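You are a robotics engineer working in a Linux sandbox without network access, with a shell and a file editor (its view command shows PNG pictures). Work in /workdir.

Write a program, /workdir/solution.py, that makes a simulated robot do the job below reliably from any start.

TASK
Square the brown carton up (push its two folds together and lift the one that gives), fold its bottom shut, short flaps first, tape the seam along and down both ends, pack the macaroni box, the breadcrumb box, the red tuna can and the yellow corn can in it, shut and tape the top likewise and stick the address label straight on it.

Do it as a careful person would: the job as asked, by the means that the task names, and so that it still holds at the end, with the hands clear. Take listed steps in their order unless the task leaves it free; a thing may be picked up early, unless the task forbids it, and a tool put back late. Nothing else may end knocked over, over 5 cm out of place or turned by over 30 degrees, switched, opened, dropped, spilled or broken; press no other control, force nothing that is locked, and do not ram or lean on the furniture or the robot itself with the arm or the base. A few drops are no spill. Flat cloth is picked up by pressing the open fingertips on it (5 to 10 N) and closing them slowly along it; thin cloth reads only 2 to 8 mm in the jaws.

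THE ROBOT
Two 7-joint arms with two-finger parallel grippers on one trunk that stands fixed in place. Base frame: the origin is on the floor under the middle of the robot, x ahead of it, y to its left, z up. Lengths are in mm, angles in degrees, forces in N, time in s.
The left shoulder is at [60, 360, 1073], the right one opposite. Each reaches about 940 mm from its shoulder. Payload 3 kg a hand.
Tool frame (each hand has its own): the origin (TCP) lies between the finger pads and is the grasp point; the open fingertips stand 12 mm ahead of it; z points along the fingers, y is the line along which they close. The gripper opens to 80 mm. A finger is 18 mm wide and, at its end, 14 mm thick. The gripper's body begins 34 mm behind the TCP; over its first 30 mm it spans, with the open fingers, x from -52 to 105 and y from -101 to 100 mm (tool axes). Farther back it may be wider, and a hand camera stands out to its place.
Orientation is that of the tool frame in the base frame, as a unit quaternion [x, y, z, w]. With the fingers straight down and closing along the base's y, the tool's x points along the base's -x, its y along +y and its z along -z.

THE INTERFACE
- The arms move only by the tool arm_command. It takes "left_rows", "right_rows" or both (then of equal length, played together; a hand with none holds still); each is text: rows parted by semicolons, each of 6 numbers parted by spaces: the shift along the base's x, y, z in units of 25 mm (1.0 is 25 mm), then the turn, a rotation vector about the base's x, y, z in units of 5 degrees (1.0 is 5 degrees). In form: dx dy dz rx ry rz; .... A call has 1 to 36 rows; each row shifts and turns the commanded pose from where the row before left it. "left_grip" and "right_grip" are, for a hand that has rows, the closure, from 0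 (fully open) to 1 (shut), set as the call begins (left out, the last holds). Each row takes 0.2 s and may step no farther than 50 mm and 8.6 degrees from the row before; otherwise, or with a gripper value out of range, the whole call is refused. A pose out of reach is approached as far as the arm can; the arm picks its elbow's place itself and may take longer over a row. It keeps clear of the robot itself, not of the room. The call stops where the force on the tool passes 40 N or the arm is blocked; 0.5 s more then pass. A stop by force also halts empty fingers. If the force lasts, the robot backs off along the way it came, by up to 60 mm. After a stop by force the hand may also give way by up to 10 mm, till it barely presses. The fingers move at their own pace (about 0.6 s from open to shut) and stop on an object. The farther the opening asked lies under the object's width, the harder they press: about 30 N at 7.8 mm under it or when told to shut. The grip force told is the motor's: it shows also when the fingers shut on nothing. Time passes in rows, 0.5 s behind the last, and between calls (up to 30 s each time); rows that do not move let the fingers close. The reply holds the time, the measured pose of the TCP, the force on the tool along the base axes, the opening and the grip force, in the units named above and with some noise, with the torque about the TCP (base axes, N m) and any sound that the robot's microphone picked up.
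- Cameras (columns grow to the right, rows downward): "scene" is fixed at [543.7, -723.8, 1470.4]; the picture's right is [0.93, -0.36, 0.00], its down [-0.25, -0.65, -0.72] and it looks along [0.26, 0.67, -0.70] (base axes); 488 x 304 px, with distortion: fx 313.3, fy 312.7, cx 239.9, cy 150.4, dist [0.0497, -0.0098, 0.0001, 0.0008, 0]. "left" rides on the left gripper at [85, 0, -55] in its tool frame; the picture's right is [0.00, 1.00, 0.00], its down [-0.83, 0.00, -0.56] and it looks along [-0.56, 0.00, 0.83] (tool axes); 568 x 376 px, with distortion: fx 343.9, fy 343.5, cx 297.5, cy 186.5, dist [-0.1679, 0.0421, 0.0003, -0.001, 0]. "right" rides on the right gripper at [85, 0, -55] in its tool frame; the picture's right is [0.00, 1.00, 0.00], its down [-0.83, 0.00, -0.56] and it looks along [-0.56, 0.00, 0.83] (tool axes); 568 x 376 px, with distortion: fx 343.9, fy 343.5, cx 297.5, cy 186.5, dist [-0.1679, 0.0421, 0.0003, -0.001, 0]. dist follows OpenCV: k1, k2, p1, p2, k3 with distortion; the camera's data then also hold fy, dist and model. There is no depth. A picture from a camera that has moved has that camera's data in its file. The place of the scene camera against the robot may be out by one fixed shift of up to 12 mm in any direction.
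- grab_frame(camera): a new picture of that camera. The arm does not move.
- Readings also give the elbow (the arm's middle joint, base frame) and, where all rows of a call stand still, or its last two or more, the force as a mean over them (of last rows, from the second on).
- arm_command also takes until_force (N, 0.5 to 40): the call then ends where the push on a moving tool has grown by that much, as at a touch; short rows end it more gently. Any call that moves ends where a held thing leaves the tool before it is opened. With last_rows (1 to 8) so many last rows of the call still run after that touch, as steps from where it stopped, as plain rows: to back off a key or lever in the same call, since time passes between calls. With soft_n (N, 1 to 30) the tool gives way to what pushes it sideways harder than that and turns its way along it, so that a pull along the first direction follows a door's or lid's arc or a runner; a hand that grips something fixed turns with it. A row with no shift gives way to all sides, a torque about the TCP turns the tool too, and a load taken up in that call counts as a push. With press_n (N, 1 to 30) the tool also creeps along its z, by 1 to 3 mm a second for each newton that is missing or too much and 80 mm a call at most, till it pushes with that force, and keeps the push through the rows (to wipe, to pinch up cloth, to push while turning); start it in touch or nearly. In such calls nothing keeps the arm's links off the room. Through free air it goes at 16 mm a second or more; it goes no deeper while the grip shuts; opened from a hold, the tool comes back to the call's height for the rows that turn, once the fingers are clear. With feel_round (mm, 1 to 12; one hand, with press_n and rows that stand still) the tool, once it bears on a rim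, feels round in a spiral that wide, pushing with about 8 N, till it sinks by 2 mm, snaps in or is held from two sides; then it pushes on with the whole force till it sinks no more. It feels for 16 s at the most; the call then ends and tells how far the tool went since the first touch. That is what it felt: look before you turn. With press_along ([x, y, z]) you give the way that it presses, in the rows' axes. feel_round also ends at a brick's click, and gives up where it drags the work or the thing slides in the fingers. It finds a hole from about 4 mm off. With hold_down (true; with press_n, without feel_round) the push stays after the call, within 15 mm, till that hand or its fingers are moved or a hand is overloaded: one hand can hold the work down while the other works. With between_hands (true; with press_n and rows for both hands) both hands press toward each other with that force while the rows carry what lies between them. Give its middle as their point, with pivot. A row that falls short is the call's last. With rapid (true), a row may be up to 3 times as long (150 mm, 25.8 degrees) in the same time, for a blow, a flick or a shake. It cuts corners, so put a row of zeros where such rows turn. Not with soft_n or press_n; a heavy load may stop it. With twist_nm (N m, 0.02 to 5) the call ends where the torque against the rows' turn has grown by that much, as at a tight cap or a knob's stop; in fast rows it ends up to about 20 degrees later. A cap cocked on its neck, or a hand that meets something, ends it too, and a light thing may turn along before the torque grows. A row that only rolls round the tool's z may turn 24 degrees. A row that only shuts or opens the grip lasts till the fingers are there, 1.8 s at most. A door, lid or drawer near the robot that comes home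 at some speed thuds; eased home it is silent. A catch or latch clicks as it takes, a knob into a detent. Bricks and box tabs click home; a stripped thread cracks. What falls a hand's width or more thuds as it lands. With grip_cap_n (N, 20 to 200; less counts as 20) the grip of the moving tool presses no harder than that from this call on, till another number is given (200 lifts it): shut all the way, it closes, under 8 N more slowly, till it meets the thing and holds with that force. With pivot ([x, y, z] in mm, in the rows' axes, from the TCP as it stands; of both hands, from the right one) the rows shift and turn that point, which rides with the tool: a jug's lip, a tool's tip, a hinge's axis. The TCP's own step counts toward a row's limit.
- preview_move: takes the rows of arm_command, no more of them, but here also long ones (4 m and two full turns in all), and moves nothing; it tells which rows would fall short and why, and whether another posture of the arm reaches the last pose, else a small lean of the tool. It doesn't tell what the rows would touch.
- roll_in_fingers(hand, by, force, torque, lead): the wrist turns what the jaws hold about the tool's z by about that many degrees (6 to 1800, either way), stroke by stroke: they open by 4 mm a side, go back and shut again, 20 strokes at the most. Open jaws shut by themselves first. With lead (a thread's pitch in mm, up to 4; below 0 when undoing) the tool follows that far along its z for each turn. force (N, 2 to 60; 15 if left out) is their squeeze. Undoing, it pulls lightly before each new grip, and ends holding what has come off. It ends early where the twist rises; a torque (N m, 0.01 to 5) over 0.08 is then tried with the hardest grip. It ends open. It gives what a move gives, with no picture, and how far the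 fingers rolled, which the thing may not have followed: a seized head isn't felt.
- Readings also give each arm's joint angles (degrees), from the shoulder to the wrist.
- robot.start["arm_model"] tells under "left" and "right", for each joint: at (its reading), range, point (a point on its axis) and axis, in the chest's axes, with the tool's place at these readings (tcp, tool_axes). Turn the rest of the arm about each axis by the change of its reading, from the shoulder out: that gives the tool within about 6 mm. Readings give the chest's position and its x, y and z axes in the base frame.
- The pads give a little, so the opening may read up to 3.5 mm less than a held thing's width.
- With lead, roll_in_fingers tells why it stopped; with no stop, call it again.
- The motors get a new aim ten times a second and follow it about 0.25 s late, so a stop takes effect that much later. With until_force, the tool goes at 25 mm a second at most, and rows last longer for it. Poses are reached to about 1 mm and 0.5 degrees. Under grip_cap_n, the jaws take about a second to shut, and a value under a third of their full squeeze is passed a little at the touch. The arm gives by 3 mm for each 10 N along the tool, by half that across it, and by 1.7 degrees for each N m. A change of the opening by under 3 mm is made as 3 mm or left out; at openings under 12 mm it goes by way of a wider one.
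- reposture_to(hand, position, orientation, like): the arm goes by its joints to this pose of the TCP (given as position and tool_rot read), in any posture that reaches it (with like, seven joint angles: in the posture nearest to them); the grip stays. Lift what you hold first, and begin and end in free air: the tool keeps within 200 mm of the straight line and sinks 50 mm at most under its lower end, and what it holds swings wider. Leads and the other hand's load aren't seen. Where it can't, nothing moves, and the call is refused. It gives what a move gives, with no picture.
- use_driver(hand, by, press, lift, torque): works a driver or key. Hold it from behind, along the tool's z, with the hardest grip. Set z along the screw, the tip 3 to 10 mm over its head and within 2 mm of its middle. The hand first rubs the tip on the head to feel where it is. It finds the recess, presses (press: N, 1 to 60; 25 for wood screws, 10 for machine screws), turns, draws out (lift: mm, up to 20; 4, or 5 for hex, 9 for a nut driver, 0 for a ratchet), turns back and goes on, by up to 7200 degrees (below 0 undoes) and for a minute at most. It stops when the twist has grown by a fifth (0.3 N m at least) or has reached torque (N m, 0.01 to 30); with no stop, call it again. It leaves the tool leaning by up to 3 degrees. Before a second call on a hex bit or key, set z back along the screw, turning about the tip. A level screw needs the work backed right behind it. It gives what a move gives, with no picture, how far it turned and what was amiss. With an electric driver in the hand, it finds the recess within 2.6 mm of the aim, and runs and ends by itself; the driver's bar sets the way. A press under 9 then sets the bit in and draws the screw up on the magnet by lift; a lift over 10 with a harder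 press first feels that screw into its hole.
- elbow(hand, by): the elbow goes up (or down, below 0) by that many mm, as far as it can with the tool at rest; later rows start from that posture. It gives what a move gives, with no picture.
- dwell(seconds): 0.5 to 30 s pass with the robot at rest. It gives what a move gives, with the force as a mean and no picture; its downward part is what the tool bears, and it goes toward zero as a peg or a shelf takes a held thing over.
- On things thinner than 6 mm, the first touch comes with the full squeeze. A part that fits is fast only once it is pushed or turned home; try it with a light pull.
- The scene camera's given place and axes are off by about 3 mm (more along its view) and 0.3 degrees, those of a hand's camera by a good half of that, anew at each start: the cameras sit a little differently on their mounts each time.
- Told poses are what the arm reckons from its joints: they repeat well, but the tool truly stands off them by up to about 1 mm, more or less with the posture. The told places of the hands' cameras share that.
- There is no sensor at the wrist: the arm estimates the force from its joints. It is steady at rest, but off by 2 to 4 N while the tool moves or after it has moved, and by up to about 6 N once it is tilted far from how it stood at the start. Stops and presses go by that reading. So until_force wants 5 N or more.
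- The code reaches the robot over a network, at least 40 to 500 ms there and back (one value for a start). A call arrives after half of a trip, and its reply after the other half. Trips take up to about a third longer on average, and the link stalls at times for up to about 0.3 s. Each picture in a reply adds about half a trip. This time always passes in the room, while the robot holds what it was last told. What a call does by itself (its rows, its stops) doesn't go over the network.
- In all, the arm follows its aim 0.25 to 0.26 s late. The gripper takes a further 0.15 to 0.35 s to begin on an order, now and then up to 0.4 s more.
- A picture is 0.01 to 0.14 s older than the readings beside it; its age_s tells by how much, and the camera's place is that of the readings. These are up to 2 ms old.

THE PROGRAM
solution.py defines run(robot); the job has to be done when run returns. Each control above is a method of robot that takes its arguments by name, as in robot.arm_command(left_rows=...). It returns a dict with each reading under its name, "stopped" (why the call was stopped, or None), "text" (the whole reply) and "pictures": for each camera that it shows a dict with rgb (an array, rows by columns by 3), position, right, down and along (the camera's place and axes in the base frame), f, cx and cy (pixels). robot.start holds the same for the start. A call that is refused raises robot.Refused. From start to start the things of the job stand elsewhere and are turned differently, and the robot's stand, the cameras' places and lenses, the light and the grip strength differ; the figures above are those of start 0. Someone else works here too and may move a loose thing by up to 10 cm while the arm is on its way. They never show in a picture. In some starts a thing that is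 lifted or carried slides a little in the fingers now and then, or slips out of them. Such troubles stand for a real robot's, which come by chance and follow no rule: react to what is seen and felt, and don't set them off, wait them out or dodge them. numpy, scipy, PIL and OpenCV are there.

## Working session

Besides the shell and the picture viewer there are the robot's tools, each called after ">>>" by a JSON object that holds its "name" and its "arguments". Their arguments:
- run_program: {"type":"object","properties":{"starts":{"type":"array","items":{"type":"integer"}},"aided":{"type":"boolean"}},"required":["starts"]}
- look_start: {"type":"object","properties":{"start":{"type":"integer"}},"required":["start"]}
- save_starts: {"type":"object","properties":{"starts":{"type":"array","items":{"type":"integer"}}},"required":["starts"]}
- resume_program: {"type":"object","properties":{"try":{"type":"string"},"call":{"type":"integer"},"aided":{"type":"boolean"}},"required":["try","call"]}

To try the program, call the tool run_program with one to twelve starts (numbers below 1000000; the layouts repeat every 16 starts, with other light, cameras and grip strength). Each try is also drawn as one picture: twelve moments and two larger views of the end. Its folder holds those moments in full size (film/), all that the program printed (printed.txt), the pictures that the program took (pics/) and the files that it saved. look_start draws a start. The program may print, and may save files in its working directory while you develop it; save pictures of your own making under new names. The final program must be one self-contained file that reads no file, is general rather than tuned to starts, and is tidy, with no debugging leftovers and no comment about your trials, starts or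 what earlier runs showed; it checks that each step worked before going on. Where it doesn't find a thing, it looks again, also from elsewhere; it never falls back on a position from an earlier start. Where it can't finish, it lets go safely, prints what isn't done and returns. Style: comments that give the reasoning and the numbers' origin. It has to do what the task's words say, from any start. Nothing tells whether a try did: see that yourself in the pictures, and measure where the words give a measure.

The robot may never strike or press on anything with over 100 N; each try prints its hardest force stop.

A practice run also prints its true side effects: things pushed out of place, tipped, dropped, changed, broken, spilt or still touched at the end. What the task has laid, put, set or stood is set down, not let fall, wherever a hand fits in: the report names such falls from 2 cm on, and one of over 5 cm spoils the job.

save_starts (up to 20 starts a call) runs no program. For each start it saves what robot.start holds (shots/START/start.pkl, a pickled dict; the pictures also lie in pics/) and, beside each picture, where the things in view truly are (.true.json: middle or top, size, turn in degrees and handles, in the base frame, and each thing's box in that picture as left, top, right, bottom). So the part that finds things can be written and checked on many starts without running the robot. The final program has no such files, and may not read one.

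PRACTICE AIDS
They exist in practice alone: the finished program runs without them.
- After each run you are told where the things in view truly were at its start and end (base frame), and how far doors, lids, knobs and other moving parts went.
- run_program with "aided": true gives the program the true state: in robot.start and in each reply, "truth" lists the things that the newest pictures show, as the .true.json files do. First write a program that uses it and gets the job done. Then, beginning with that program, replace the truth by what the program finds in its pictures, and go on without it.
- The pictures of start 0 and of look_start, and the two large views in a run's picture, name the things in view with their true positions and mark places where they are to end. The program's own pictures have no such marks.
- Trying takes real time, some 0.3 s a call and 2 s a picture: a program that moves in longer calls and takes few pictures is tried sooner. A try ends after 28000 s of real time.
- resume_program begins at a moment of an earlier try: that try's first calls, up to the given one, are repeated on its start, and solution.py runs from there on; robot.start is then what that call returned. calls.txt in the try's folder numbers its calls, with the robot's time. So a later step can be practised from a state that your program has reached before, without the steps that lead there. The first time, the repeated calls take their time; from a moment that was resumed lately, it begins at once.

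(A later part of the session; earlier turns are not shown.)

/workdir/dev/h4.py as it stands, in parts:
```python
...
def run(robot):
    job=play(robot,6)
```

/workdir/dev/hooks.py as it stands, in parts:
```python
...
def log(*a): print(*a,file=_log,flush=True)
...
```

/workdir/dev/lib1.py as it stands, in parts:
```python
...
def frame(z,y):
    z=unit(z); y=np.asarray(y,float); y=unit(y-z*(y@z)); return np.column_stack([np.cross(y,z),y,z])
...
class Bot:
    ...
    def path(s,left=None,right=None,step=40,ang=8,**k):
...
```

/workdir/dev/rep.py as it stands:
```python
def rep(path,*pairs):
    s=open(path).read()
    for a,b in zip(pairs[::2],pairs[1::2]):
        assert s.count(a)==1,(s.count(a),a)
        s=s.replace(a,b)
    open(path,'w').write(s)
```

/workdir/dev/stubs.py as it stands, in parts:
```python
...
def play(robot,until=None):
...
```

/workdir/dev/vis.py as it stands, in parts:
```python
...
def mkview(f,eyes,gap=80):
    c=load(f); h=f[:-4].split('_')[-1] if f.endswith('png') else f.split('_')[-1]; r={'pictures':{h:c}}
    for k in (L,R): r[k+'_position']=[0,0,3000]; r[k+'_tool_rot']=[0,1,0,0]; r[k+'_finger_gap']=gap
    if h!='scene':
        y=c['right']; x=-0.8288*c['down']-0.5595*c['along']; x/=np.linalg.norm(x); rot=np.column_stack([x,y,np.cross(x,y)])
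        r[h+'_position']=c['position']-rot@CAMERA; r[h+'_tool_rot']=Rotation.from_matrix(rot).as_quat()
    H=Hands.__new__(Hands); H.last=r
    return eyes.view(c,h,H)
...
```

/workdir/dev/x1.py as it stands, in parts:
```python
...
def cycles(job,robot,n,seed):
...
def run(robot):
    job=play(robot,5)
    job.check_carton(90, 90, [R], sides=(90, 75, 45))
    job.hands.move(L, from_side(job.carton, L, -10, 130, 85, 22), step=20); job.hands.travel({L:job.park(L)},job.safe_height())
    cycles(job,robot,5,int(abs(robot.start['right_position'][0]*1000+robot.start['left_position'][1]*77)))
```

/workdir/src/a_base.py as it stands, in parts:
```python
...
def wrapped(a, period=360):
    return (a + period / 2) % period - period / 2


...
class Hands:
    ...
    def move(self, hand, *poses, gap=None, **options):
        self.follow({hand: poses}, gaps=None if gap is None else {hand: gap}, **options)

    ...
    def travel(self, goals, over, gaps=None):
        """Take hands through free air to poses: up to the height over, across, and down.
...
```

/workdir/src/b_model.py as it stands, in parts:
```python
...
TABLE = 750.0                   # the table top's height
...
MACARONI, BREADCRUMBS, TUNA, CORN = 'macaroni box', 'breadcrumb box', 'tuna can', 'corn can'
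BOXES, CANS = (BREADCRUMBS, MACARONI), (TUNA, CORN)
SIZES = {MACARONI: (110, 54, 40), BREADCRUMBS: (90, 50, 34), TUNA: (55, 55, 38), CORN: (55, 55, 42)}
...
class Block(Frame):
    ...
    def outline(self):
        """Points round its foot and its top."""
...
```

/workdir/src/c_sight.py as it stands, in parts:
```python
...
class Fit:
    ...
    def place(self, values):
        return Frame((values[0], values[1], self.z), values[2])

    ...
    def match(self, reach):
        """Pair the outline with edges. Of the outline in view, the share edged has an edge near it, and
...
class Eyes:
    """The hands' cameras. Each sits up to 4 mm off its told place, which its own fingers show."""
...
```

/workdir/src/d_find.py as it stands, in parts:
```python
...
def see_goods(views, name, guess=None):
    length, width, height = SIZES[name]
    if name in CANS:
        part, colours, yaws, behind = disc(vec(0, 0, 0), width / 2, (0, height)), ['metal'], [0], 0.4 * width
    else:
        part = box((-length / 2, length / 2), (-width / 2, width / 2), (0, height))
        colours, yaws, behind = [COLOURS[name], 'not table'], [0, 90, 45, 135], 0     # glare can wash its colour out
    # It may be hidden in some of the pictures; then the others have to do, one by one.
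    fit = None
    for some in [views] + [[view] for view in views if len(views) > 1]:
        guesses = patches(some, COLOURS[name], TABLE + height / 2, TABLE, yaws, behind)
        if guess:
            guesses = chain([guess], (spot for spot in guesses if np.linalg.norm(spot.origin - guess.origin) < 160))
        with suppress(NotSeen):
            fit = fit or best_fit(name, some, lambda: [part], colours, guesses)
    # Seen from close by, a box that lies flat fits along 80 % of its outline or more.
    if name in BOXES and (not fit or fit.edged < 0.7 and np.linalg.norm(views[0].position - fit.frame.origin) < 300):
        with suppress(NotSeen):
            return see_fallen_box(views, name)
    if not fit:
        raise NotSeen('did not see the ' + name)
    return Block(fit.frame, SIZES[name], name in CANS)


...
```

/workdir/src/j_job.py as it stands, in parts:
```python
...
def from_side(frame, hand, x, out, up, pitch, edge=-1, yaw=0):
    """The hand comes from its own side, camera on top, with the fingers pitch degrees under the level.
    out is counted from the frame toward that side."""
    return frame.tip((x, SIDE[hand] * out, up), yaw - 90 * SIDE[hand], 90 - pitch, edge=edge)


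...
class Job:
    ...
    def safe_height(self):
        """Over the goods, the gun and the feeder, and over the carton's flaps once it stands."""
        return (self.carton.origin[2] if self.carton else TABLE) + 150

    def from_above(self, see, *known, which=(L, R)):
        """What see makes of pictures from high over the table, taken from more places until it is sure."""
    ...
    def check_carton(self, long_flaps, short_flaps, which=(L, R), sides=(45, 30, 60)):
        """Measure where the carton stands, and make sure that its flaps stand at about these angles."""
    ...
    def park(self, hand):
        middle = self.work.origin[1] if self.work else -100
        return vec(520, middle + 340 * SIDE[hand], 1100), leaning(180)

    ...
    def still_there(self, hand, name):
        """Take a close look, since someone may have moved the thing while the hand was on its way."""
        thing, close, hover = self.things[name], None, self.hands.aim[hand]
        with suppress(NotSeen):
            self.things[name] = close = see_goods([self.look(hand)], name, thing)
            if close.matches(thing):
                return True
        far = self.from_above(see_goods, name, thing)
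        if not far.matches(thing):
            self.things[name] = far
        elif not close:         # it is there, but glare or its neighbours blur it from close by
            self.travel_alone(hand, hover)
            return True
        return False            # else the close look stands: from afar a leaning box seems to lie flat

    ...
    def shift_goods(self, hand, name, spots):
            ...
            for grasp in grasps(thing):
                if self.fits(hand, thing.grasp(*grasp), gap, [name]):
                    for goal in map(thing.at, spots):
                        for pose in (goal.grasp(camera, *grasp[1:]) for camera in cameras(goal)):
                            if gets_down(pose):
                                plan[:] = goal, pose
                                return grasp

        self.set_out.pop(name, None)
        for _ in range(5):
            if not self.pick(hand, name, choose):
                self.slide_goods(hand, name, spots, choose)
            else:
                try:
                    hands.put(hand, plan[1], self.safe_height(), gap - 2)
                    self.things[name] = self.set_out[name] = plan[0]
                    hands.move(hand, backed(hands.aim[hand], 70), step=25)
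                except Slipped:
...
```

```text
truly, at the end (base frame, mm): brown carton middle [673.0, -176.0, 752.0], turned -90.0 degrees; macaroni box middle [829.0, -329.0, 804.0], turned -90.0 degrees; breadcrumb box middle [824.0, -321.0, 767.0], turned 90.0 degrees; red tuna can middle [718.0, 61.0, 769.0], turned -80.0 degrees; yellow corn can middle [584.0, 62.0, 771.0], turned -166.0 degrees; address label middle [905.0, 82.0, 825.0], turned -79.0 degrees; brown carton back bottom flap middle [584.0, -171.0, 905.0], turned to 0.0 degrees (shut 90.0, open 0.0); brown carton back wall middle [673.0, -172.0, 905.0], turned to 88.3 degrees (shut 90.0, open 0.0); brown carton left bottom flap middle [589.0, -61.0, 829.0], turned to 0.0 degrees (shut 90.0, open 0.0); brown carton right bottom flap middle [587.0, -286.0, 829.0], turned to -1.4 degrees (shut 90.0, open 0.0); brown carton right wall middle [672.0, -286.0, 829.0], turned to 91.7 degrees (shut 90.0, open 0.0); brown carton left wall middle [674.0, -62.0, 829.0], turned to 91.7 degrees (shut 90.0, open 0.0); brown carton back top flap middle [762.0, -172.0, 905.0], turned to 1.0 degrees (shut 90.0, open 0.0); brown carton right top flap middle [757.0, -286.0, 829.0], turned to -0.0 degrees (shut 90.0, open 0.0); brown carton left top flap middle [759.0, -63.0, 829.0], turned to 0.0 degrees (shut 90.0, open 0.0); brown carton front bottom flap middle [584.0, -176.0, 752.0], turned to -0.0 degrees (shut 90.0, open 0.0)
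truly, parts that move: brown carton back bottom flap turns from 90 (shut) to 0 (open) degrees: 0 at the start, 0 to 0 on the way, 0 at the end; brown carton right bottom flap turns from 90 (shut) to 0 (open) degrees: -0 at the start, -1.7 to -0 on the way, -1.4 at the end; brown carton back wall turns from 90 (shut) to 0 (open) degrees: 178 at the start, 45 to 178 on the way, 88.3 at the end; brown carton right wall turns from 90 (shut) to 0 (open) degrees: 2 at the start, 2 to 135 on the way, 91.7 at the end; brown carton front bottom flap turns from 90 (shut) to 0 (open) degrees: 0 at the start, -0.1 to 0.1 on the way, -0 at the end; brown carton back top flap turns from 90 (shut) to 0 (open) degrees: 0 at the start, 0 to 1 on the way, 1 at the end; brown carton right top flap turns from 90 (shut) to 0 (open) degrees: -0 at the start, -0 to -0 on the way, -0 at the end; brown carton left bottom flap turns from 90 (shut) to 0 (open) degrees: 0 at the start, 0 to 0 on the way, 0 at the end
The right hand has lost what it held.
The right hand has lost what it held.
The right hand has lost what it held.

start 634: the program ran to its end; ended at 251 s after 134 calls; force stops 0; side effects: kit macaroni was dropped, not set down; kit corn was dropped, not set down; macaroni box was let fall 8 cm into its place; yellow corn can was let fall 9 cm into its place; picture: runs/105_start634/film.png
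truly, at the start (base frame, mm): brown carton middle [723.0, -175.0, 752.0], turned -90.0 degrees; macaroni box middle [918.0, -100.0, 770.0], turned -87.0 degrees; brown carton inside top [678.0, -175.0, 828.0], turned -90.0 degrees; breadcrumb box middle [916.0, -215.0, 767.0], turned -178.0 degrees; red tuna can middle [691.0, 9.0, 769.0], turned -167.0 degrees; yellow corn can middle [601.0, -8.0, 771.0], turned 174.0 degrees; address label middle [848.0, 95.0, 825.0], turned -90.0 degrees; brown carton back bottom flap middle [634.0, -325.0, 761.0], turned to 0.0 degrees (shut 90.0, open 0.0); brown carton right bottom flap middle [638.0, -360.0, 754.0], turned to -0.0 degrees (shut 90.0, open 0.0); brown carton front bottom flap middle [634.0, -175.0, 752.0], turned to 0.0 degrees (shut 90.0, open 0.0); brown carton left bottom flap middle [638.0, -140.0, 758.0], turned to 0.0 degrees (shut 90.0, open 0.0); brown carton back wall middle [723.0, -325.0, 761.0], turned to 178.0 degrees (shut 90.0, open 0.0); brown carton right wall middle [723.0, -360.0, 754.0], turned to 2.0 degrees (shut 90.0, open 0.0); brown carton left wall middle [723.0, -140.0, 758.0], turned to 2.0 degrees (shut 90.0, open 0.0); brown carton back top flap middle [812.0, -325.0, 761.0], turned to 0.0 degrees (shut 90.0, open 0.0); brown carton right top flap middle [808.0, -360.0, 754.0], turned to -0.0 degrees (shut 90.0, open 0.0)
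truly, at the end (base frame, mm): brown carton middle [672.0, -170.0, 752.0], turned -90.0 degrees; macaroni box middle [844.0, -246.0, 799.0], turned -75.0 degrees; brown carton inside top [628.0, -170.0, 828.0], turned -90.0 degrees; breadcrumb box middle [829.0, -322.0, 767.0], turned 88.0 degrees; red tuna can middle [721.0, 64.0, 769.0], turned -5.0 degrees; yellow corn can middle [585.0, 65.0, 771.0], turned 170.0 degrees; address label middle [848.0, 95.0, 825.0], turned -90.0 degrees; brown carton back bottom flap middle [583.0, -320.0, 761.0], turned to 0.0 degrees (shut 90.0, open 0.0); brown carton right bottom flap middle [587.0, -355.0, 754.0], turned to -0.0 degrees (shut 90.0, open 0.0); brown carton back wall middle [672.0, -320.0, 761.0], turned to 178.0 degrees (shut 90.0, open 0.0); brown carton right wall middle [672.0, -355.0, 754.0], turned to 2.0 degrees (shut 90.0, open 0.0); brown carton back top flap middle [761.0, -320.0, 761.0], turned to 0.0 degrees (shut 90.0, open 0.0); brown carton right top flap middle [757.0, -355.0, 754.0], turned to -0.0 degrees (shut 90.0, open 0.0); red tape gun middle [747.0, -546.0, 779.0], turned 10.0 degrees; brown carton front bottom flap middle [584.0, -170.0, 752.0], turned to 0.1 degrees (shut 90.0, open 0.0); brown carton left bottom flap middle [588.0, -135.0, 758.0], turned to 0.0 degrees (shut 90.0, open 0.0)
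truly, parts that move: brown carton back bottom flap turns from 90 (shut) to 0 (open) degrees: 0 at the start, 0 to 0 on the way, 0 at the end; brown carton right bottom flap turns from 90 (shut) to 0 (open) degrees: -0 at the start, -0 to -0 on the way, -0 at the end; brown carton front bottom flap turns from 90 (shut) to 0 (open) degrees: 0 at the start, 0 to 0.1 on the way, 0.1 at the end; brown carton left bottom flap turns from 90 (shut) to 0 (open) degrees: 0 at the start, 0 to 0 on the way, 0 at the end; brown carton back wall turns from 90 (shut) to 0 (open) degrees: 178 at the start, 178 to 178 on the way, 178 at the end; brown carton right wall turns from 90 (shut) to 0 (open) degrees: 2 at the start, 2 to 2 on the way, 2 at the end; brown carton left wall turns from 90 (shut) to 0 (open) degrees: 2 at the start, 2 to 2 on the way, 2 at the end; brown carton back top flap turns from 90 (shut) to 0 (open) degrees: 0 at the start, 0 to 0 on the way, 0 at the end
The left hand has lost what it held.
The left hand has lost what it held.
The left hand has lost what it held.
The right hand has lost what it held.
The right hand has lost what it held.
FAILED make room for the carton the macaroni box is out of reach

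start 636: the program ran to its end; ended at 314 s after 135 calls; force stops 0; side effects: kit macaroni was dropped, not set down; macaroni box was let fall 6 cm into its place; picture: runs/105_start636/film.png
truly, at the start (base frame, mm): brown carton middle [709.0, -301.0, 752.0], turned -71.0 degrees; macaroni box middle [929.0, -192.0, 770.0], turned -105.0 degrees; brown carton inside top [667.0, -316.0, 828.0], turned -71.0 degrees; breadcrumb box middle [927.0, -381.0, 767.0], turned -129.0 degrees; red tuna can middle [639.0, -111.0, 769.0], turned 110.0 degrees; yellow corn can middle [671.0, 27.0, 771.0], turned -119.0 degrees; address label middle [875.0, -5.0, 825.0], turned -88.0 degrees; brown carton left bottom flap middle [618.0, -296.0, 758.0], turned to 0.0 degrees (shut 90.0, open 0.0); brown carton front bottom flap middle [626.0, -330.0, 752.0], turned to 0.0 degrees (shut 90.0, open 0.0); brown carton back bottom flap middle [675.0, -472.0, 761.0], turned to 0.0 degrees (shut 90.0, open 0.0); brown carton left wall middle [698.0, -268.0, 758.0], turned to 2.0 degrees (shut 90.0, open 0.0)
truly, at the end (base frame, mm): brown carton middle [666.0, -270.0, 752.0], turned -88.0 degrees; macaroni box middle [828.0, -323.0, 804.0], turned -88.0 degrees; breadcrumb box middle [828.0, -324.0, 767.0], turned -89.0 degrees; red tuna can middle [751.0, 57.0, 769.0], turned 103.0 degrees; yellow corn can middle [671.0, 27.0, 771.0], turned -119.0 degrees; address label middle [875.0, -5.0, 825.0], turned -88.0 degrees; brown carton back bottom flap middle [577.0, -269.0, 905.0], turned to 0.0 degrees (shut 90.0, open 0.0); brown carton back wall middle [666.0, -265.0, 905.0], turned to 88.2 degrees (shut 90.0, open 0.0); brown carton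 left bottom flap middle [577.0, -159.0, 829.0], turned to 0.0 degrees (shut 90.0, open 0.0); brown carton right bottom flap middle [586.0, -384.0, 829.0], turned to -1.3 degrees (shut 90.0, open 0.0); brown carton left wall middle [662.0, -156.0, 829.0], turned to 91.8 degrees (shut 90.0, open 0.0); brown carton right wall middle [671.0, -379.0, 829.0], turned to 91.8 degrees (shut 90.0, open 0.0); brown carton back top flap middle [755.0, -261.0, 905.0], turned to 0.0 degrees (shut 90.0, open 0.0); brown carton left top flap middle [747.0, -152.0, 829.0], turned to 0.0 degrees (shut 90.0, open 0.0); brown carton right top flap middle [756.0, -376.0, 829.0], turned to -0.0 degrees (shut 90.0, open 0.0); brown carton front bottom flap middle [578.0, -274.0, 752.0], turned to -0.0 degrees (shut 90.0, open 0.0)
truly, parts that move: brown carton left bottom flap turns from 90 (shut) to 0 (open) degrees: 0 at the start, 0 to 0 on the way, 0 at the end; brown carton front bottom flap turns from 90 (shut) to 0 (open) degrees: 0 at the start, -0.1 to 0.1 on the way, -0 at the end; brown carton back bottom flap turns from 90 (shut) to 0 (open) degrees: 0 at the start, 0 to 0 on the way, 0 at the end; brown carton left wall turns from 90 (shut) to 0 (open) degrees: 2 at the start, 2 to 135 on the way, 91.8 at the end; brown carton right bottom flap turns from 90 (shut) to 0 (open) degrees: -0 at the start, -1.3 to -0 on the way, -1.3 at the end; brown carton back wall turns from 90 (shut) to 0 (open) degrees: 178 at the start, 45 to 178 on the way, 88.2 at the end; brown carton left top flap turns from 90 (shut) to 0 (open) degrees: 0 at the start, 0 to 0 on the way, 0 at the end; brown carton front top flap turns from 90 (shut) to 0 (open) degrees: 0 at the start, 0 to 0.1 on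 the way, 0.1 at the end
The left hand has lost what it held.
The right hand has lost what it held.
The right hand has lost what it held.

start 639: the program ran to its end; ended at 306 s after 143 calls; force stops 0; side effects: kit crumbs was dropped, not set down; kit tuna was dropped, not set down; breadcrumb box was let fall 10 cm into its place; red tuna can was let fall 12 cm into its place; picture: runs/105_start639/film.png
truly, at the start (base frame, mm): brown carton middle [711.0, -248.0, 752.0], turned -105.0 degrees; macaroni box middle [895.0, -99.0, 770.0], turned -86.0 degrees; brown carton inside top [668.0, -237.0, 828.0], turned -105.0 degrees; breadcrumb box middle [905.0, -251.0, 767.0], turned -78.0 degrees; red tuna can middle [766.0, -46.0, 769.0], turned 28.0 degrees; yellow corn can middle [737.0, 47.0, 771.0], turned 3.0 degrees; address label middle [878.0, 40.0, 825.0], turned -83.0 degrees; brown carton back bottom flap middle [587.0, -370.0, 761.0], turned to 0.0 degrees (shut 90.0, open 0.0); brown carton right bottom flap middle [582.0, -405.0, 754.0], turned to -0.0 degrees (shut 90.0, open 0.0); brown carton front bottom flap middle [625.0, -225.0, 752.0], turned to 0.0 degrees (shut 90.0, open 0.0); brown carton left bottom flap middle [638.0, -193.0, 758.0], turned to 0.0 degrees (shut 90.0, open 0.0); brown carton back wall middle [673.0, -393.0, 761.0], turned to 178.0 degrees (shut 90.0, open 0.0); brown carton left wall middle [720.0, -214.0, 758.0], turned to 2.0 degrees (shut 90.0, open 0.0); brown carton back top flap middle [759.0, -416.0, 761.0], turned to 0.0 degrees (shut 90.0, open 0.0)
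truly, at the end (base frame, mm): brown carton middle [671.0, -227.0, 752.0], turned -90.0 degrees; macaroni box middle [827.0, -327.0, 804.0], turned -90.0 degrees; breadcrumb box middle [827.0, -320.0, 767.0], turned -90.0 degrees; red tuna can middle [646.0, 63.0, 769.0], turned 86.0 degrees; yellow corn can middle [737.0, 47.0, 771.0], turned 3.0 degrees; address label middle [878.0, 40.0, 825.0], turned -83.0 degrees; brown carton back bottom flap middle [582.0, -222.0, 905.0], turned to 0.0 degrees (shut 90.0, open 0.0); brown carton back wall middle [671.0, -222.0, 905.0], turned to 88.2 degrees (shut 90.0, open 0.0); brown carton right bottom flap middle [585.0, -337.0, 829.0], turned to -1.3 degrees (shut 90.0, open 0.0); brown carton left bottom flap middle [586.0, -112.0, 829.0], turned to 0.0 degrees (shut 90.0, open 0.0); brown carton right wall middle [670.0, -336.0, 829.0], turned to 91.8 degrees (shut 90.0, open 0.0); brown carton left wall middle [671.0, -113.0, 829.0], turned to 91.8 degrees (shut 90.0, open 0.0); brown carton back top flap middle [760.0, -223.0, 905.0], turned to 0.0 degrees (shut 90.0, open 0.0); brown carton right top flap middle [755.0, -337.0, 829.0], turned to -0.0 degrees (shut 90.0, open 0.0); brown carton left top flap middle [756.0, -113.0, 829.0], turned to 0.0 degrees (shut 90.0, open 0.0); brown carton front bottom flap middle [582.0, -226.0, 752.0], turned to -0.0 degrees (shut 90.0, open 0.0)
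truly, parts that move: brown carton back bottom flap turns from 90 (shut) to 0 (open) degrees: 0 at the start, 0 to 0 on the way, 0 at the end; brown carton right bottom flap turns from 90 (shut) to 0 (open) degrees: -0 at the start, -1.3 to -0 on the way, -1.3 at the end; brown carton front bottom flap turns from 90 (shut) to 0 (open) degrees: 0 at the start, -0.1 to 0.1 on the way, -0 at the end; brown carton left bottom flap turns from 90 (shut) to 0 (open) degrees: 0 at the start, 0 to 0 on the way, 0 at the end; brown carton back wall turns from 90 (shut) to 0 (open) degrees: 178 at the start, 45 to 178 on the way, 88.2 at the end; brown carton left wall turns from 90 (shut) to 0 (open) degrees: 2 at the start, 2 to 135 on the way, 91.8 at the end; brown carton back top flap turns from 90 (shut) to 0 (open) degrees: 0 at the start, 0 to 0 on the way, 0 at the end; brown carton front top flap turns from 90 (shut) to 0 (open) degrees: 0 at the start, 0 to 0.1 on the way, 0.1 at the end
The left hand has lost what it held.
The right hand has lost what it held.
The right hand has lost what it held.
The right hand has lost what it held.
```

```bash
cd /workdir; ls runs/105_start627 | tr '\n' ' '; for s in 627 630 634; do echo "== $s"; awk '/DROP macaroni/{f=1} f' runs/105_start$s/log.txt | grep "DROP\|SEE goods maca\|slide_goo\|pick:\|shift_go" | grep -v "^#[0-9]* t[0-9]* l " | sed 's/ F .* g\([0-9.]*\) q [-0-9 ]*/ g\1 /; s/  */ /g' | cut -c1-110 | head -36; done
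```

```text
calls.txt film film.png log.txt pics printed.txt solution.py == 627
DROP macaroni box 2 of 7 [ 832.6 -131.4 899.9] gap 0.0
#99 t313 r shift_goo:1120 e89.4/3.4 832.6 -131.4 899.9 g0.0 
SEE goods maca [864.4 -95. 750. ] y100.2 q0.79/0.89/85 ERR [ 17.4 -5. -20. ] 26.2
SEE goods maca [924.8 -70.2 750. ] y61.4 q0.99/1.00/140 ERR [-1.2 1.8 0. ] 0.4
SEE goods maca [922.6 -74.1 750. ] y60.8 q0.97/1.00/74 ERR [-3.4 -2.1 0. ] -0.2
SEE goods maca [926. -70.3 750. ] y61.2 q1.00/1.00/119 ERR [-0. 1.7 0. ] 0.2
#110 t345 r slide_goo:1173 e1.2/0.4 921.2 -86.8 816.3 g0.0 
#111 t346 r slide_goo:1174 e10.4/0.4 921.6 -87.5 804.1 g0.0 right hand out of reach, approached as far as the 
#112 t354 r slide_goo:1175 e10.6/0.5 857.0 -74.0 804.3 g0.0 
#113 t356 r slide_goo:1179 e5.6/0.2 808.8 -89.1 879.9 g0.0 
#114 t358 r slide_goo:1180 e5.7/0.3 809.0 -89.3 880.0 g79.7 
SEE goods maca [866.8 -59. 750. ] y60.3 q1.00/1.00/116 ERR [-0.2 1. 0. ] 0.3
 self.shift_goods(R, MACARONI, [lower.moved(0, 0, lower.size[2])])
 File "solution.py", line 1127, in shift_goods
== 630
DROP macaroni box 3 of 6 [ 830.3 -279.7 898. ] gap 0.0
#44 t99 r shift_goo:1120 e56.6/0.3 830.3 -279.7 898.0 g0.0 
SEE goods maca [ 865.3 -256.4 750. ] y88.9 q0.63/0.91/78 ERR [ 29.3 3.6 -34. ] 0.9
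SEE goods maca [ 836.1 -260.9 781.3] y88.0 q0.63/0.91/78 ERR [ 0.1 -0.9 -2.7] -0.0
SEE goods maca [ 865.8 -256.9 750. ] y88.6 q0.62/0.91/79 ERR [ 29.8 3.1 -34. ] 0.6
SEE goods maca [ 835.6 -261.8 781.3] y88.0 q1.00/1.00/135 ERR [-0.4 -1.8 -2.7] -0.0
#55 t129 r pick:1078 e0.9/0.4 835.9 -261.7 850.2 g69.8 
#56 t131 r pick:1079 e1.1/0.4 835.7 -262.1 815.4 g69.8 
#57 t133 r pick:1079 e1.5/0.4 835.8 -261.9 815.8 g52.6 
#58 t135 r pick:1081 e0.9/0.4 835.6 -261.2 903.0 g52.6 
DROP macaroni box 2 of 4 [ 830.7 -276.6 871.9] gap 0.0
#61 t139 r shift_goo:1120 e29.9/0.4 830.7 -276.6 871.9 g0.0 
SEE goods maca [ 862.6 -274.5 750. ] y93.5 q0.69/0.96/83 ERR [ 29.6 1.5 -34. ] 0.5
SEE goods maca [ 832.2 -276.2 781.3] y92.5 q0.69/0.96/83 ERR [-0.8 -0.2 -2.7] -0.5
SEE goods maca [ 862.6 -274. 750. ] y93.6 q0.67/0.96/83 ERR [ 29.6 2. -34. ] 0.6
 self.shift_goods(R, MACARONI, [lower.moved(0, 0, lower.size[2])])
 File "solution.py", line 1127, in shift_goods
== 634
DROP macaroni box 3 of 6 [ 830.6 -280.7 899.5] gap 0.0
#128 t246 r shift_goo:1120 e58.6/2.4 830.6 -280.7 899.5 g0.0 
SEE goods maca [850.5 92. 750. ] y91.0 q0.59/1.00/69 ERR [ 6.5 338. -29. ] -14.0
 self.shift_goods(R, MACARONI, [lower.moved(0, 0, lower.size[2])])
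 File "solution.py", line 1117, in shift_goods
 self.slide_goods(hand, name, spots, choose)
 File "solution.py", line 1164, in slide_goods
```

```bash
cd /workdir; python3 - <<'E'
import sys; sys.path.insert(0,'dev')
from rep import rep
rep('src/d_find.py',
'''    # Seen from close by, a box that lies flat fits along 80 % of its outline or more.
    if name in BOXES and (not fit or fit.edged < 0.7 and np.linalg.norm(views[0].position - fit.frame.origin) < 300):
''','''    # A box that lies flat fits along 80 % of its outline. From afar its neighbours can spoil that, so there a
    # poorer fit stands if the box was expected in that place.
    if name in BOXES and not (fit and (fit.edged > 0.7 or guess and views[0].position[2] > TABLE + 300)):
''')
rep('src/j_job.py',
'''        far = self.from_above(see_goods, name, thing)
''','''        far = self.from_above(see_goods, name, close or thing)
''',
'''        self.set_out.pop(name, None)
        for _ in range(5):''','''        self.set_out.pop(name, None)
        for _ in range(8):''')
E
cat > /tmp/t5.py <<'E'
import sys,re; sys.path.insert(0,'/workdir/dev')
from vis import *
for d in sorted(glob.glob('runs/105_*')):
    fs=[f for f in sorted(glob.glob(d+'/pics/*t.png')) if '/000_' not in f]; e=Eyes(); k=0; cur=[]; want=None
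    for f in fs[:2]: mkview(f,e)
    for l in open(d+'/log.txt'):
        if re.match(r'#\d+ pic (left|right)',l): cur=(cur+[fs[k]])[-2:]; k+=1
        if l.startswith('DROP') and 'box' in l: want=MACARONI if 'maca' in l else BREADCRUMBS
        if want and l.startswith('SEE goods'):
            m=re.match(r'SEE goods \w+ \[(.*?)\] y(\S+) .*(q\S+) ERR \[(.*?)\] (\S+)',l)
            if m:
                o=np.array(m[1].split(),float); t=o-np.array(m[4].split(),float); ty=float(m[2])-float(m[5])
                try: b=see_goods([mkview(f,e) for f in cur],want); r='%s %.0f %s'%(b.origin+Z*(b.size[2]-SIZES[want][2])/2-t,wrapped(b.yaw-ty,180),b.size)
                except NotSeen as x: r=str(x)
                print(d[-3:],want[:4],'true',t,'old',m[4],m[5],m[3],'new',r)
            else: print(d[-3:],l.strip())
            want=None
E
python3 /tmp/t5.py | sed 's/  */ /g'; grep -h "SEE goods" runs/105*/log.txt | grep -c NOT
```

```text
624 brea true [ 847. -298. 750.] old -1.7 0.2 0. 1.1 q0.86/1.00/77 new [-2.1 -0.5 0. ] 1 (90, 50, 34)
624 maca true [ 863. -157. 750.] old -1.8 -0.7 0. -0.1 q1.00/1.00/71 new [-2.6 -1.3 0. ] -1 (110, 54, 40)
624 maca true [ 841. -188. 757.] old 5.3 2.4 -7. -0.8 q0.80/1.00/70 new [ 5. 2. -7.] -1 (110, 54, 40)
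625 maca true [ 858. -194. 750.] old -2.3 1.1 0. 0.2 q1.00/1.00/68 new [-2.5 1.4 0. ] 0 (110, 54, 40)
625 maca true [ 866. -188. 750.] old -2.4 2.2 0. 0.4 q1.00/1.00/68 new [-3.1 2.5 0. ] 0 (110, 54, 40)
626 maca true [753. -70. 759.] old 5. 0.6 -9. 2.5 q0.95/1.00/103 new [ 4.1 1.4 -9. ] 2 (110, 54, 40)
626 maca true [ 814. -241. 784.] old 27.2 -23.9 -34. -2.1 q0.71/1.00/38 new [ 29.1 -24.3 -34. ] -2 (110, 54, 40)
627 brea true [ 836. -223. 750.] old -1.9 -1.5 0. -0.3 q0.86/1.00/72 new [-2.4 -2.1 0. ] -0 (90, 50, 34)
627 maca true [847. -90. 770.] old 17.4 -5. -20. 26.2 q0.79/0.89/85 new [ 17.1 -4.7 -20. ] 27 (110, 54, 40)
629 brea true [ 843. -319. 756.] old 0.6 -2.6 -6. 2.6 q0.90/1.00/80 new [ 0.2 -2.8 -6. ] 2 (90, 50, 34)
629 maca true [ 871. -210. 757.] old 1.2 3.3 -7. 0.1 q0.85/0.92/65 new [ 0.6 2.6 -7. ] -1 (110, 54, 40)
629 maca true [ 864. -204. 750.] old -2.5 -2.4 0. -0.7 q0.99/1.00/70 new [-3.4 -2.9 0. ] -2 (110, 54, 40)
630 maca true [ 836. -260. 784.] old 29.3 3.6 -34. 0.9 q0.63/0.91/78 new [ 0.3 -2.5 -2.7] -0 (110, 54, 40)
630 maca true [ 833. -276. 784.] old 29.6 1.5 -34. 0.5 q0.69/0.96/83 new [ 0.5 -2.6 -2.6] 0 (110, 54, 40)
631 brea true [ 847. -353. 750.] old -0.5 0.5 0. -1.4 q0.94/1.00/82 new [-0.9 0.1 0. ] -1 (90, 50, 34)
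631 maca true [ 843. -223. 755.] old 2.1 0.4 -5. 0.8 q0.97/1.00/76 new [ 2.5 -0.3 -5. ] 1 (110, 54, 40)
631 maca true [ 843. -237. 756.] old 1.8 0.3 -6. 0.2 q0.95/1.00/78 new [ 2. -0.3 -6. ] -0 (110, 54, 40)
632 maca true [866. -94. 750.] old -2.8 -1.4 0. 0.1 q0.98/1.00/82 new [-3. -1.1 0. ] -0 (110, 54, 40)
632 maca true [820. -76. 765.] old 12.7 -9.7 -15. 1.0 q1.00/1.00/43 new [-3.1 -1.5 0.3] 1 (110, 40, 54)
633 brea true [ 876. -277. 750.] old -5.2 -2. 0. 0.4 q1.00/1.00/68 new [-6.1 -1.8 0. ] 0 (90, 50, 34)
633 maca true [ 829. -245. 772.] old 14.3 1.1 -22. 23.7 q0.72/0.94/83 new [ 13.2 -0.9 -22. ] 23 (110, 54, 40)
633 maca true [ 827. -255. 775.] old 19.3 -0.2 -25. 31.4 q0.60/0.94/83 new [-3.1 -1.3 -0.9] -2 (110, 54, 40)
634 brea true [ 847. -219. 750.] old -0.6 -0.7 0. -1.1 q1.00/1.00/66 new [-0.3 -0.7 0. ] -1 (90, 50, 34)
634 maca true [ 844. -246. 779.] old 6.5 338. -29. -14.0 q0.59/1.00/69 new [ 0.5 -0.4 -1. ] -0 (110, 40, 54)
636 maca true [ 849. -248. 772.] old 18.7 1.4 -22. 25.4 q0.71/0.95/77 new [ 18.9 1.5 -22. ] 28 (110, 54, 40)
636 maca true [ 829. -321. 784.] old 30. 2. -34. 1.2 q0.70/0.95/87 new [-1. 1.8 -1. ] 1 (110, 54, 40)
639 brea true [ 827. -324. 750.] old -0.3 -1.3 0. 0.0 q0.89/1.00/83 new [-0.2 -1.2 0. ] -0 (90, 50, 34)
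639 maca true [ 828. -213. 750.] old -1. -1.1 0. -0.8 q0.93/1.00/83 new [-1. -1.2 0. ] -1 (110, 54, 40)
639 maca true [ 829. -247. 772.] old 16.9 2.3 -22. 21.3 q0.70/0.92/83 new [-1.5 -1.2 1.2] -1 (110, 54, 40)
1
```

```bash
cd /workdir; cp -r src /tmp/src_bak_1905; python3 - <<'E'
import sys; sys.path.insert(0,'dev')
from rep import rep
rep('dev/x1.py','''    job=play(robot,5)
    job.check_carton(90, 90, [R], sides=(90, 75, 45))
    job.hands.move(L, from_side(job.carton, L, -10, 130, 85, 22), step=20); job.hands.travel({L:job.park(L)},job.safe_height())
    cycles(job,robot,5,''','''    job=play(robot,6)
    job.hands.travel({L:job.park(L),R:job.park(R)},job.safe_height())
    cycles(job,robot,4,''')
E
dev/b x1.py; sed -n '/def take_gun/,/def beside_carton/p' src/j_job.py
```

```text
    def take_gun(self):
        hands = self.hands
        self.gun = self.close_in(R, see_gun, self.gun or self.find_gun(), lambda gun: on_handle(gun, 100, 0))
        self.gun_home = self.gun_home or self.gun
        hands.move(R, on_handle(self.gun, 40), gap=60)
        if hands.take_hold(R, on_handle(self.gun), 22, back=on_handle(self.gun_home)):
            hands.move(R, on_handle(self.gun, 35), step=12)
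            return True
        hands.move(R, hands.aim[R], on_handle(self.gun, 150), gap=60)
        return False

    def fits_on_gun(self, pose):
        height = self.carton.origin[2] - TABLE
        carton = Block(self.carton.moved(0, 0, -height), (LENGTH + 8, WIDTH + 8, height))
        return self.fits(R, pose, 60, ['gun', 'tape roll'], also=[carton])

    def find_gun(self):
        """Where the gun lies after a fall, once it lies flat, right side up and within reach."""
        for _ in range(6):
            gun = self.from_above(see_fallen_gun, self.near_edge, which=[R])
            level = Frame((*gun.origin[:2], GUN_AXIS), gun.yaw)
            if abs(gun.roll) < 12 and gun.origin[2] < GUN_AXIS + 10 and self.fits_on_gun(on_handle(level)):
                return level
            with suppress(Stopped):
                self.topple_gun(gun) if 45 < abs(gun.roll) < 135 else self.swivel_gun(gun)
            with suppress(Stopped):
                self.hands.grip(R, 80)
                self.hands.move(R, backed(self.hands.aim[R], 60))
        raise Trouble('could not lay the tape gun right')

    def topple_gun(self, gun):
        """Tip a gun that stands on its edge past its balance, with the roll loosely between the fingers; a push
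        would only slide it. It goes toward the carton if there is room, since the table soon ends on the other side."""
        foot = Frame((*(gun.origin + gun.axes @ ROLL)[:2], TABLE), wrapped(gun.yaw, 180))
        side = 1 if foot.origin[1] < self.carton.origin[1] - WIDTH / 2 - 220 else -1

        def tipped(angle, up=85):
            return foot.tip((-15, side * up * sind(angle), up * cosd(angle)), 180, -25, side * angle)

        self.hands.travel({R: tipped(0, 125)}, self.safe_height(), gaps={R: 80})
        if not self.hands.meets(R, tipped(0)):
            self.hands.move(R, tipped(0), *map(tipped, range(0, 46, 5)), gap=62)

    def slide_gun(self, gun):
        """Slide a gun whose handle can't be got at back to its place, by the top of the roll."""
        hands, top = self.hands, Frame(gun.origin + gun.axes @ ROLL + 26 * Z)
        touches = (top.tip((0, 0, 0), *way) for way in ((-90, 0), (-90, -25), (-90, -25, 20), (-45, 30), (0, 45)))
        touch = next(filter(self.fits_on_gun, touches), None)
        if touch is None:
            raise Trouble('the tape gun lies out of reach')
        hands.travel({R: shifted(touch, 25 * Z)}, self.safe_height(), gaps={R: 0})
        if hands.meets(R, shifted(touch, -25 * Z), force=8):
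            hands.shift(R, -5 * Z)
            hands.shift(R, (self.gun_home.point(*ROLL) - top.origin) * (1, 1, 0), step=3)

    def swivel_gun(self, gun):
        """Hang the gun from the end of its handle, in a grip so light that it swivels, and lay it down again
        near its place. One that lay on its back is turned half round and laid down on its other side."""
        hands, home, start = self.hands, self.gun_home, gun.moved(0, 0, 35 * sind(gun.pitch))
        # Any farther out or to the right, the arm could not hold it upright.
        goal = Frame((self.near_edge + 55, max(home.origin[1] + 20, -600), GUN_AXIS + 6), -5)

        def raised(frame, angle, camera):
            """The gun's far end, 283 mm from the grip, stays on the table. The hand leans toward it."""
            place = frame.point(248 - 283 * cosd(angle) + 29 * sind(angle), 0, 283 * sind(angle) + 29 * cosd(angle) - 29)
            return place, leaning(frame.yaw + camera, np.clip(angle - 20, 0, 50) * cosd(camera))

        camera = next((camera for camera in (180, 0) if self.fits_on_gun(raised(start, 0, camera))), None)
        if camera is None:
            return self.slide_gun(gun)
        hands.travel({R: shifted(raised(start, 0, camera), 40 * Z)}, self.safe_height(), gaps={R: 50})
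        if hands.meets(R, raised(start, 0, camera)):
            return self.slide_gun(gun)
        hands.grip(R, 18)
        hands.move(R, *(raised(start, angle, camera) for angle in range(10, 61, 10)), step=20)
        # The pads' friction holds the gun up to 15 degrees off plumb, so the last 40 of the lean decide its side.
        camera += 180 * (abs(gun.roll) > 90)
        over = raised(goal, 80, camera)[0] + 60 * Z
        hands.travel({R: (over, raised(goal, 30, camera)[1])}, TABLE + 380)
        hands.move(R, (over, raised(goal, 80, camera)[1]), swing=4)
        hands.move(R, *(raised(goal, angle, camera) for angle in range(80, -1, -5)), step=15)

    def beside_carton(self, gun):
```

>>> {"name": "run_program", "arguments": {"starts": [640,642,643,644,645,647,648,651,653,654]}}

```text
start 640: the program ran to its end; ended at 488 s after 223 calls; force stops 0; side effects: none; picture: runs/106_start640/film.png
truly, at the start (base frame, mm): brown carton middle [718.0, -132.0, 752.0], turned -92.0 degrees; macaroni box middle [911.0, -155.0, 770.0], turned 178.0 degrees; brown carton inside top [673.0, -130.0, 828.0], turned -92.0 degrees; breadcrumb box middle [900.0, -293.0, 767.0], turned -114.0 degrees; red tuna can middle [740.0, 151.0, 769.0], turned 91.0 degrees; yellow corn can middle [752.0, 65.0, 771.0], turned -135.0 degrees; address label middle [853.0, 63.0, 825.0], turned -94.0 degrees; brown carton back bottom flap middle [623.0, -278.0, 761.0], turned to 0.0 degrees (shut 90.0, open 0.0); brown carton right bottom flap middle [625.0, -313.0, 754.0], turned to -0.0 degrees (shut 90.0, open 0.0); brown carton back wall middle [711.0, -281.0, 761.0], turned to 178.0 degrees (shut 90.0, open 0.0); brown carton right wall middle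 [710.0, -317.0, 754.0], turned to 2.0 degrees (shut 90.0, open 0.0); brown carton back top flap middle [800.0, -285.0, 761.0], turned to 0.0 degrees (shut 90.0, open 0.0); brown carton front bottom flap middle [629.0, -128.0, 752.0], turned to 0.0 degrees (shut 90.0, open 0.0); brown carton left bottom flap middle [634.0, -93.0, 758.0], turned to 0.0 degrees (shut 90.0, open 0.0); red tape gun middle [772.0, -467.0, 779.0], turned 15.0 degrees; brown carton left wall middle [719.0, -96.0, 758.0], turned to 2.0 degrees (shut 90.0, open 0.0)
truly, at the end (base frame, mm): brown carton middle [667.0, -210.0, 876.0], turned 1.0 degrees; macaroni box middle [828.0, -269.0, 804.0], turned -87.0 degrees; brown carton inside top [666.0, -133.0, 921.0], turned 1.0 degrees; breadcrumb box middle [829.0, -272.0, 767.0], turned -89.0 degrees; red tuna can middle [740.0, 151.0, 769.0], turned 91.0 degrees; yellow corn can middle [584.0, 105.0, 771.0], turned -136.0 degrees; address label middle [853.0, 63.0, 825.0], turned -94.0 degrees; brown carton front bottom flap middle [667.0, -172.0, 927.0], turned to 90.2 degrees (shut 90.0, open 0.0); brown carton left bottom flap middle [596.0, -136.0, 923.0], turned to 90.0 degrees (shut 90.0, open 0.0); brown carton right bottom flap middle [743.0, -131.0, 923.0], turned to 90.0 degrees (shut 90.0, open 0.0); brown carton back wall middle [672.0, -57.0, 876.0], turned to 92.6 degrees (shut 90.0, open 0.0); brown carton back bottom flap middle [673.0, -95.0, 927.0], turned to 90.3 degrees (shut 90.0, open 0.0); brown carton left wall middle [558.0, -134.0, 876.0], turned to 87.4 degrees (shut 90.0, open 0.0); brown carton front top flap middle [667.0, -209.0, 788.0], turned to 1.1 degrees (shut 90.0, open 0.0); brown carton right wall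 middle [781.0, -132.0, 876.0], turned to 87.4 degrees (shut 90.0, open 0.0); brown carton back top flap middle [672.0, -57.0, 788.0], turned to 1.2 degrees (shut 90.0, open 0.0)
truly, parts that move: brown carton back bottom flap turns from 90 (shut) to 0 (open) degrees: 0 at the start, -62.5 to 90.3 on the way, 90.3 at the end; brown carton right bottom flap turns from 90 (shut) to 0 (open) degrees: -0 at the start, -1.2 to 127.2 on the way, 90 at the end; brown carton back wall turns from 90 (shut) to 0 (open) degrees: 178 at the start, 45 to 178 on the way, 92.6 at the end; brown carton right wall turns from 90 (shut) to 0 (open) degrees: 2 at the start, 2 to 135 on the way, 87.4 at the end; brown carton back top flap turns from 90 (shut) to 0 (open) degrees: 0 at the start, 0 to 1.4 on the way, 1.2 at the end; brown carton front bottom flap turns from 90 (shut) to 0 (open) degrees: 0 at the start, -63.7 to 90.3 on the way, 90.2 at the end; brown carton left bottom flap turns from 90 (shut) to 0 (open) degrees: 0 at the start, 0 to 128.5 on the way, 90 at the end; brown carton left wall turns from 90 (shut) to 0 (open) degrees: 2 at the start, 2 to 135 on the way, 87.4 at the end
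The right hand has lost what it held.
BAD 1 did not see how the tape gun lies

start 642: the program ran to its end; ended at 580 s after 250 calls; force stops 0; side effects: none; picture: runs/106_start642/film.png
truly, at the start (base frame, mm): brown carton middle [688.0, -141.0, 752.0], turned -74.0 degrees; macaroni box middle [721.0, 25.0, 770.0], turned 3.0 degrees; brown carton inside top [646.0, -154.0, 828.0], turned -74.0 degrees; breadcrumb box middle [924.0, -220.0, 767.0], turned 150.0 degrees; red tuna can middle [631.0, 215.0, 769.0], turned 33.0 degrees; yellow corn can middle [762.0, 115.0, 771.0], turned -27.0 degrees; address label middle [879.0, 50.0, 825.0], turned -105.0 degrees; brown carton back bottom flap middle [646.0, -310.0, 761.0], turned to 0.0 degrees (shut 90.0, open 0.0); brown carton front bottom flap middle [603.0, -166.0, 752.0], turned to 0.0 degrees (shut 90.0, open 0.0); brown carton left bottom flap middle [597.0, -131.0, 758.0], turned to 0.0 degrees (shut 90.0, open 0.0); brown carton back wall middle [731.0, -285.0, 761.0], turned to 178.0 degrees (shut 90.0, open 0.0); brown carton left wall middle [678.0, -107.0, 758.0], turned to 2.0 degrees (shut 90.0, open 0.0); brown carton back top flap middle [816.0, -260.0, 761.0], turned to 0.0 degrees (shut 90.0, open 0.0); red tape gun middle [776.0, -485.0, 779.0], turned 14.0 degrees; brown carton front top flap middle [774.0, -116.0, 752.0], turned to 0.0 degrees (shut 90.0, open 0.0); brown carton left top flap middle [760.0, -83.0, 758.0], turned to 0.0 degrees (shut 90.0, open 0.0)
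truly, at the end (base frame, mm): brown carton middle [664.0, -220.0, 876.0], turned 1.0 degrees; macaroni box middle [831.0, -283.0, 804.0], turned -80.0 degrees; brown carton inside top [663.0, -143.0, 921.0], turned 1.0 degrees; breadcrumb box middle [826.0, -285.0, 767.0], turned -90.0 degrees; red tuna can middle [631.0, 215.0, 769.0], turned 33.0 degrees; yellow corn can middle [762.0, 115.0, 771.0], turned -27.0 degrees; address label middle [879.0, 50.0, 825.0], turned -105.0 degrees; brown carton front bottom flap middle [664.0, -182.0, 927.0], turned to 90.2 degrees (shut 90.0, open 0.0); brown carton left bottom flap middle [593.0, -145.0, 923.0], turned to 90.0 degrees (shut 90.0, open 0.0); brown carton right bottom flap middle [740.0, -141.0, 923.0], turned to 90.0 degrees (shut 90.0, open 0.0); brown carton back wall middle [669.0, -66.0, 876.0], turned to 92.6 degrees (shut 90.0, open 0.0); brown carton back bottom flap middle [669.0, -104.0, 927.0], turned to 90.3 degrees (shut 90.0, open 0.0); brown carton left wall middle [555.0, -144.0, 876.0], turned to 87.4 degrees (shut 90.0, open 0.0); brown carton front top flap middle [664.0, -219.0, 788.0], turned to 1.1 degrees (shut 90.0, open 0.0); brown carton right wall middle [778.0, -142.0, 876.0], turned to 87.4 degrees (shut 90.0, open 0.0); brown carton back top flap middle [669.0, -67.0, 788.0], turned to 1.4 degrees (shut 90.0, open 0.0)
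truly, parts that move: brown carton back bottom flap turns from 90 (shut) to 0 (open) degrees: 0 at the start, -62.4 to 90.3 on the way, 90.3 at the end; brown carton front bottom flap turns from 90 (shut) to 0 (open) degrees: 0 at the start, -63.3 to 90.3 on the way, 90.2 at the end; brown carton left bottom flap turns from 90 (shut) to 0 (open) degrees: 0 at the start, 0 to 126.6 on the way, 90 at the end; brown carton back wall turns from 90 (shut) to 0 (open) degrees: 178 at the start, 45 to 178 on the way, 92.6 at the end; brown carton left wall turns from 90 (shut) to 0 (open) degrees: 2 at the start, 2 to 135 on the way, 87.4 at the end; brown carton back top flap turns from 90 (shut) to 0 (open) degrees: 0 at the start, -0.1 to 1.4 on the way, 1.4 at the end; brown carton front top flap turns from 90 (shut) to 0 (open) degrees: 0 at the start, 0 to 3.7 on the way, 1.1 at the end; brown carton left top flap turns from 90 (shut) to 0 (open) degrees: 0 at the start, 0 to 0 on the way, -0 at the end
The right hand has lost what it held.
The right hand has lost what it held.
BAD 1 the tape gun lies out of reach

start 643: the program ran to its end; ended at 174 s after 65 calls; force stops 0; side effects: kit tape gun is still touched; picture: runs/106_start643/film.png
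truly, at the start (base frame, mm): brown carton middle [723.0, -25.0, 752.0], turned -90.0 degrees; macaroni box middle [893.0, 37.0, 770.0], turned 79.0 degrees; brown carton inside top [678.0, -25.0, 828.0], turned -90.0 degrees; breadcrumb box middle [928.0, -194.0, 767.0], turned -89.0 degrees; red tuna can middle [689.0, 276.0, 769.0], turned 143.0 degrees; yellow corn can middle [588.0, 251.0, 771.0], turned 16.0 degrees; address label middle [848.0, 245.0, 825.0], turned -90.0 degrees; brown carton back bottom flap middle [634.0, -175.0, 761.0], turned to 0.0 degrees (shut 90.0, open 0.0); brown carton back wall middle [723.0, -175.0, 761.0], turned to 178.0 degrees (shut 90.0, open 0.0); brown carton front bottom flap middle [634.0, -25.0, 752.0], turned to 0.0 degrees (shut 90.0, open 0.0); brown carton left bottom flap middle [638.0, 10.0, 758.0], turned to 0.0 degrees (shut 90.0, open 0.0); brown carton left wall middle [723.0, 10.0, 758.0], turned to 2.0 degrees (shut 90.0, open 0.0); brown carton back top flap middle [812.0, -175.0, 761.0], turned to 0.0 degrees (shut 90.0, open 0.0); red tape gun middle [747.0, -396.0, 779.0], turned 10.0 degrees; brown carton front top flap middle [812.0, -25.0, 752.0], turned to 0.0 degrees (shut 90.0, open 0.0); label feeder middle [874.0, 245.0, 787.0], turned -90.0 degrees
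truly, at the end (base frame, mm): brown carton middle [670.0, -20.0, 752.0], turned -90.0 degrees; macaroni box middle [952.0, 50.0, 770.0], turned 79.0 degrees; brown carton inside top [626.0, -20.0, 828.0], turned -90.0 degrees; breadcrumb box middle [826.0, -170.0, 767.0], turned -90.0 degrees; red tuna can middle [689.0, 276.0, 769.0], turned 143.0 degrees; yellow corn can middle [588.0, 251.0, 771.0], turned 16.0 degrees; address label middle [848.0, 245.0, 825.0], turned -90.0 degrees; red tape gun middle [747.0, -396.0, 813.0], turned 10.0 degrees; brown carton right wall middle [671.0, -205.0, 754.0], turned to 2.0 degrees (shut 90.0, open 0.0); brown carton right top flap middle [756.0, -205.0, 754.0], turned to -0.0 degrees (shut 90.0, open 0.0); brown carton back wall middle [671.0, -170.0, 761.0], turned to 178.0 degrees (shut 90.0, open 0.0); brown carton back top flap middle [759.0, -170.0, 761.0], turned to 0.0 degrees (shut 90.0, open 0.0); wooden linen tray middle [803.0, -658.0, 767.0], turned -90.0 degrees; brown carton back bottom flap middle [582.0, -170.0, 761.0], turned to 0.0 degrees (shut 90.0, open 0.0); brown carton front top flap middle [759.0, -20.0, 752.0], turned to 0.0 degrees (shut 90.0, open 0.0); brown carton front bottom flap middle [581.0, -20.0, 752.0], turned to 0.1 degrees (shut 90.0, open 0.0)
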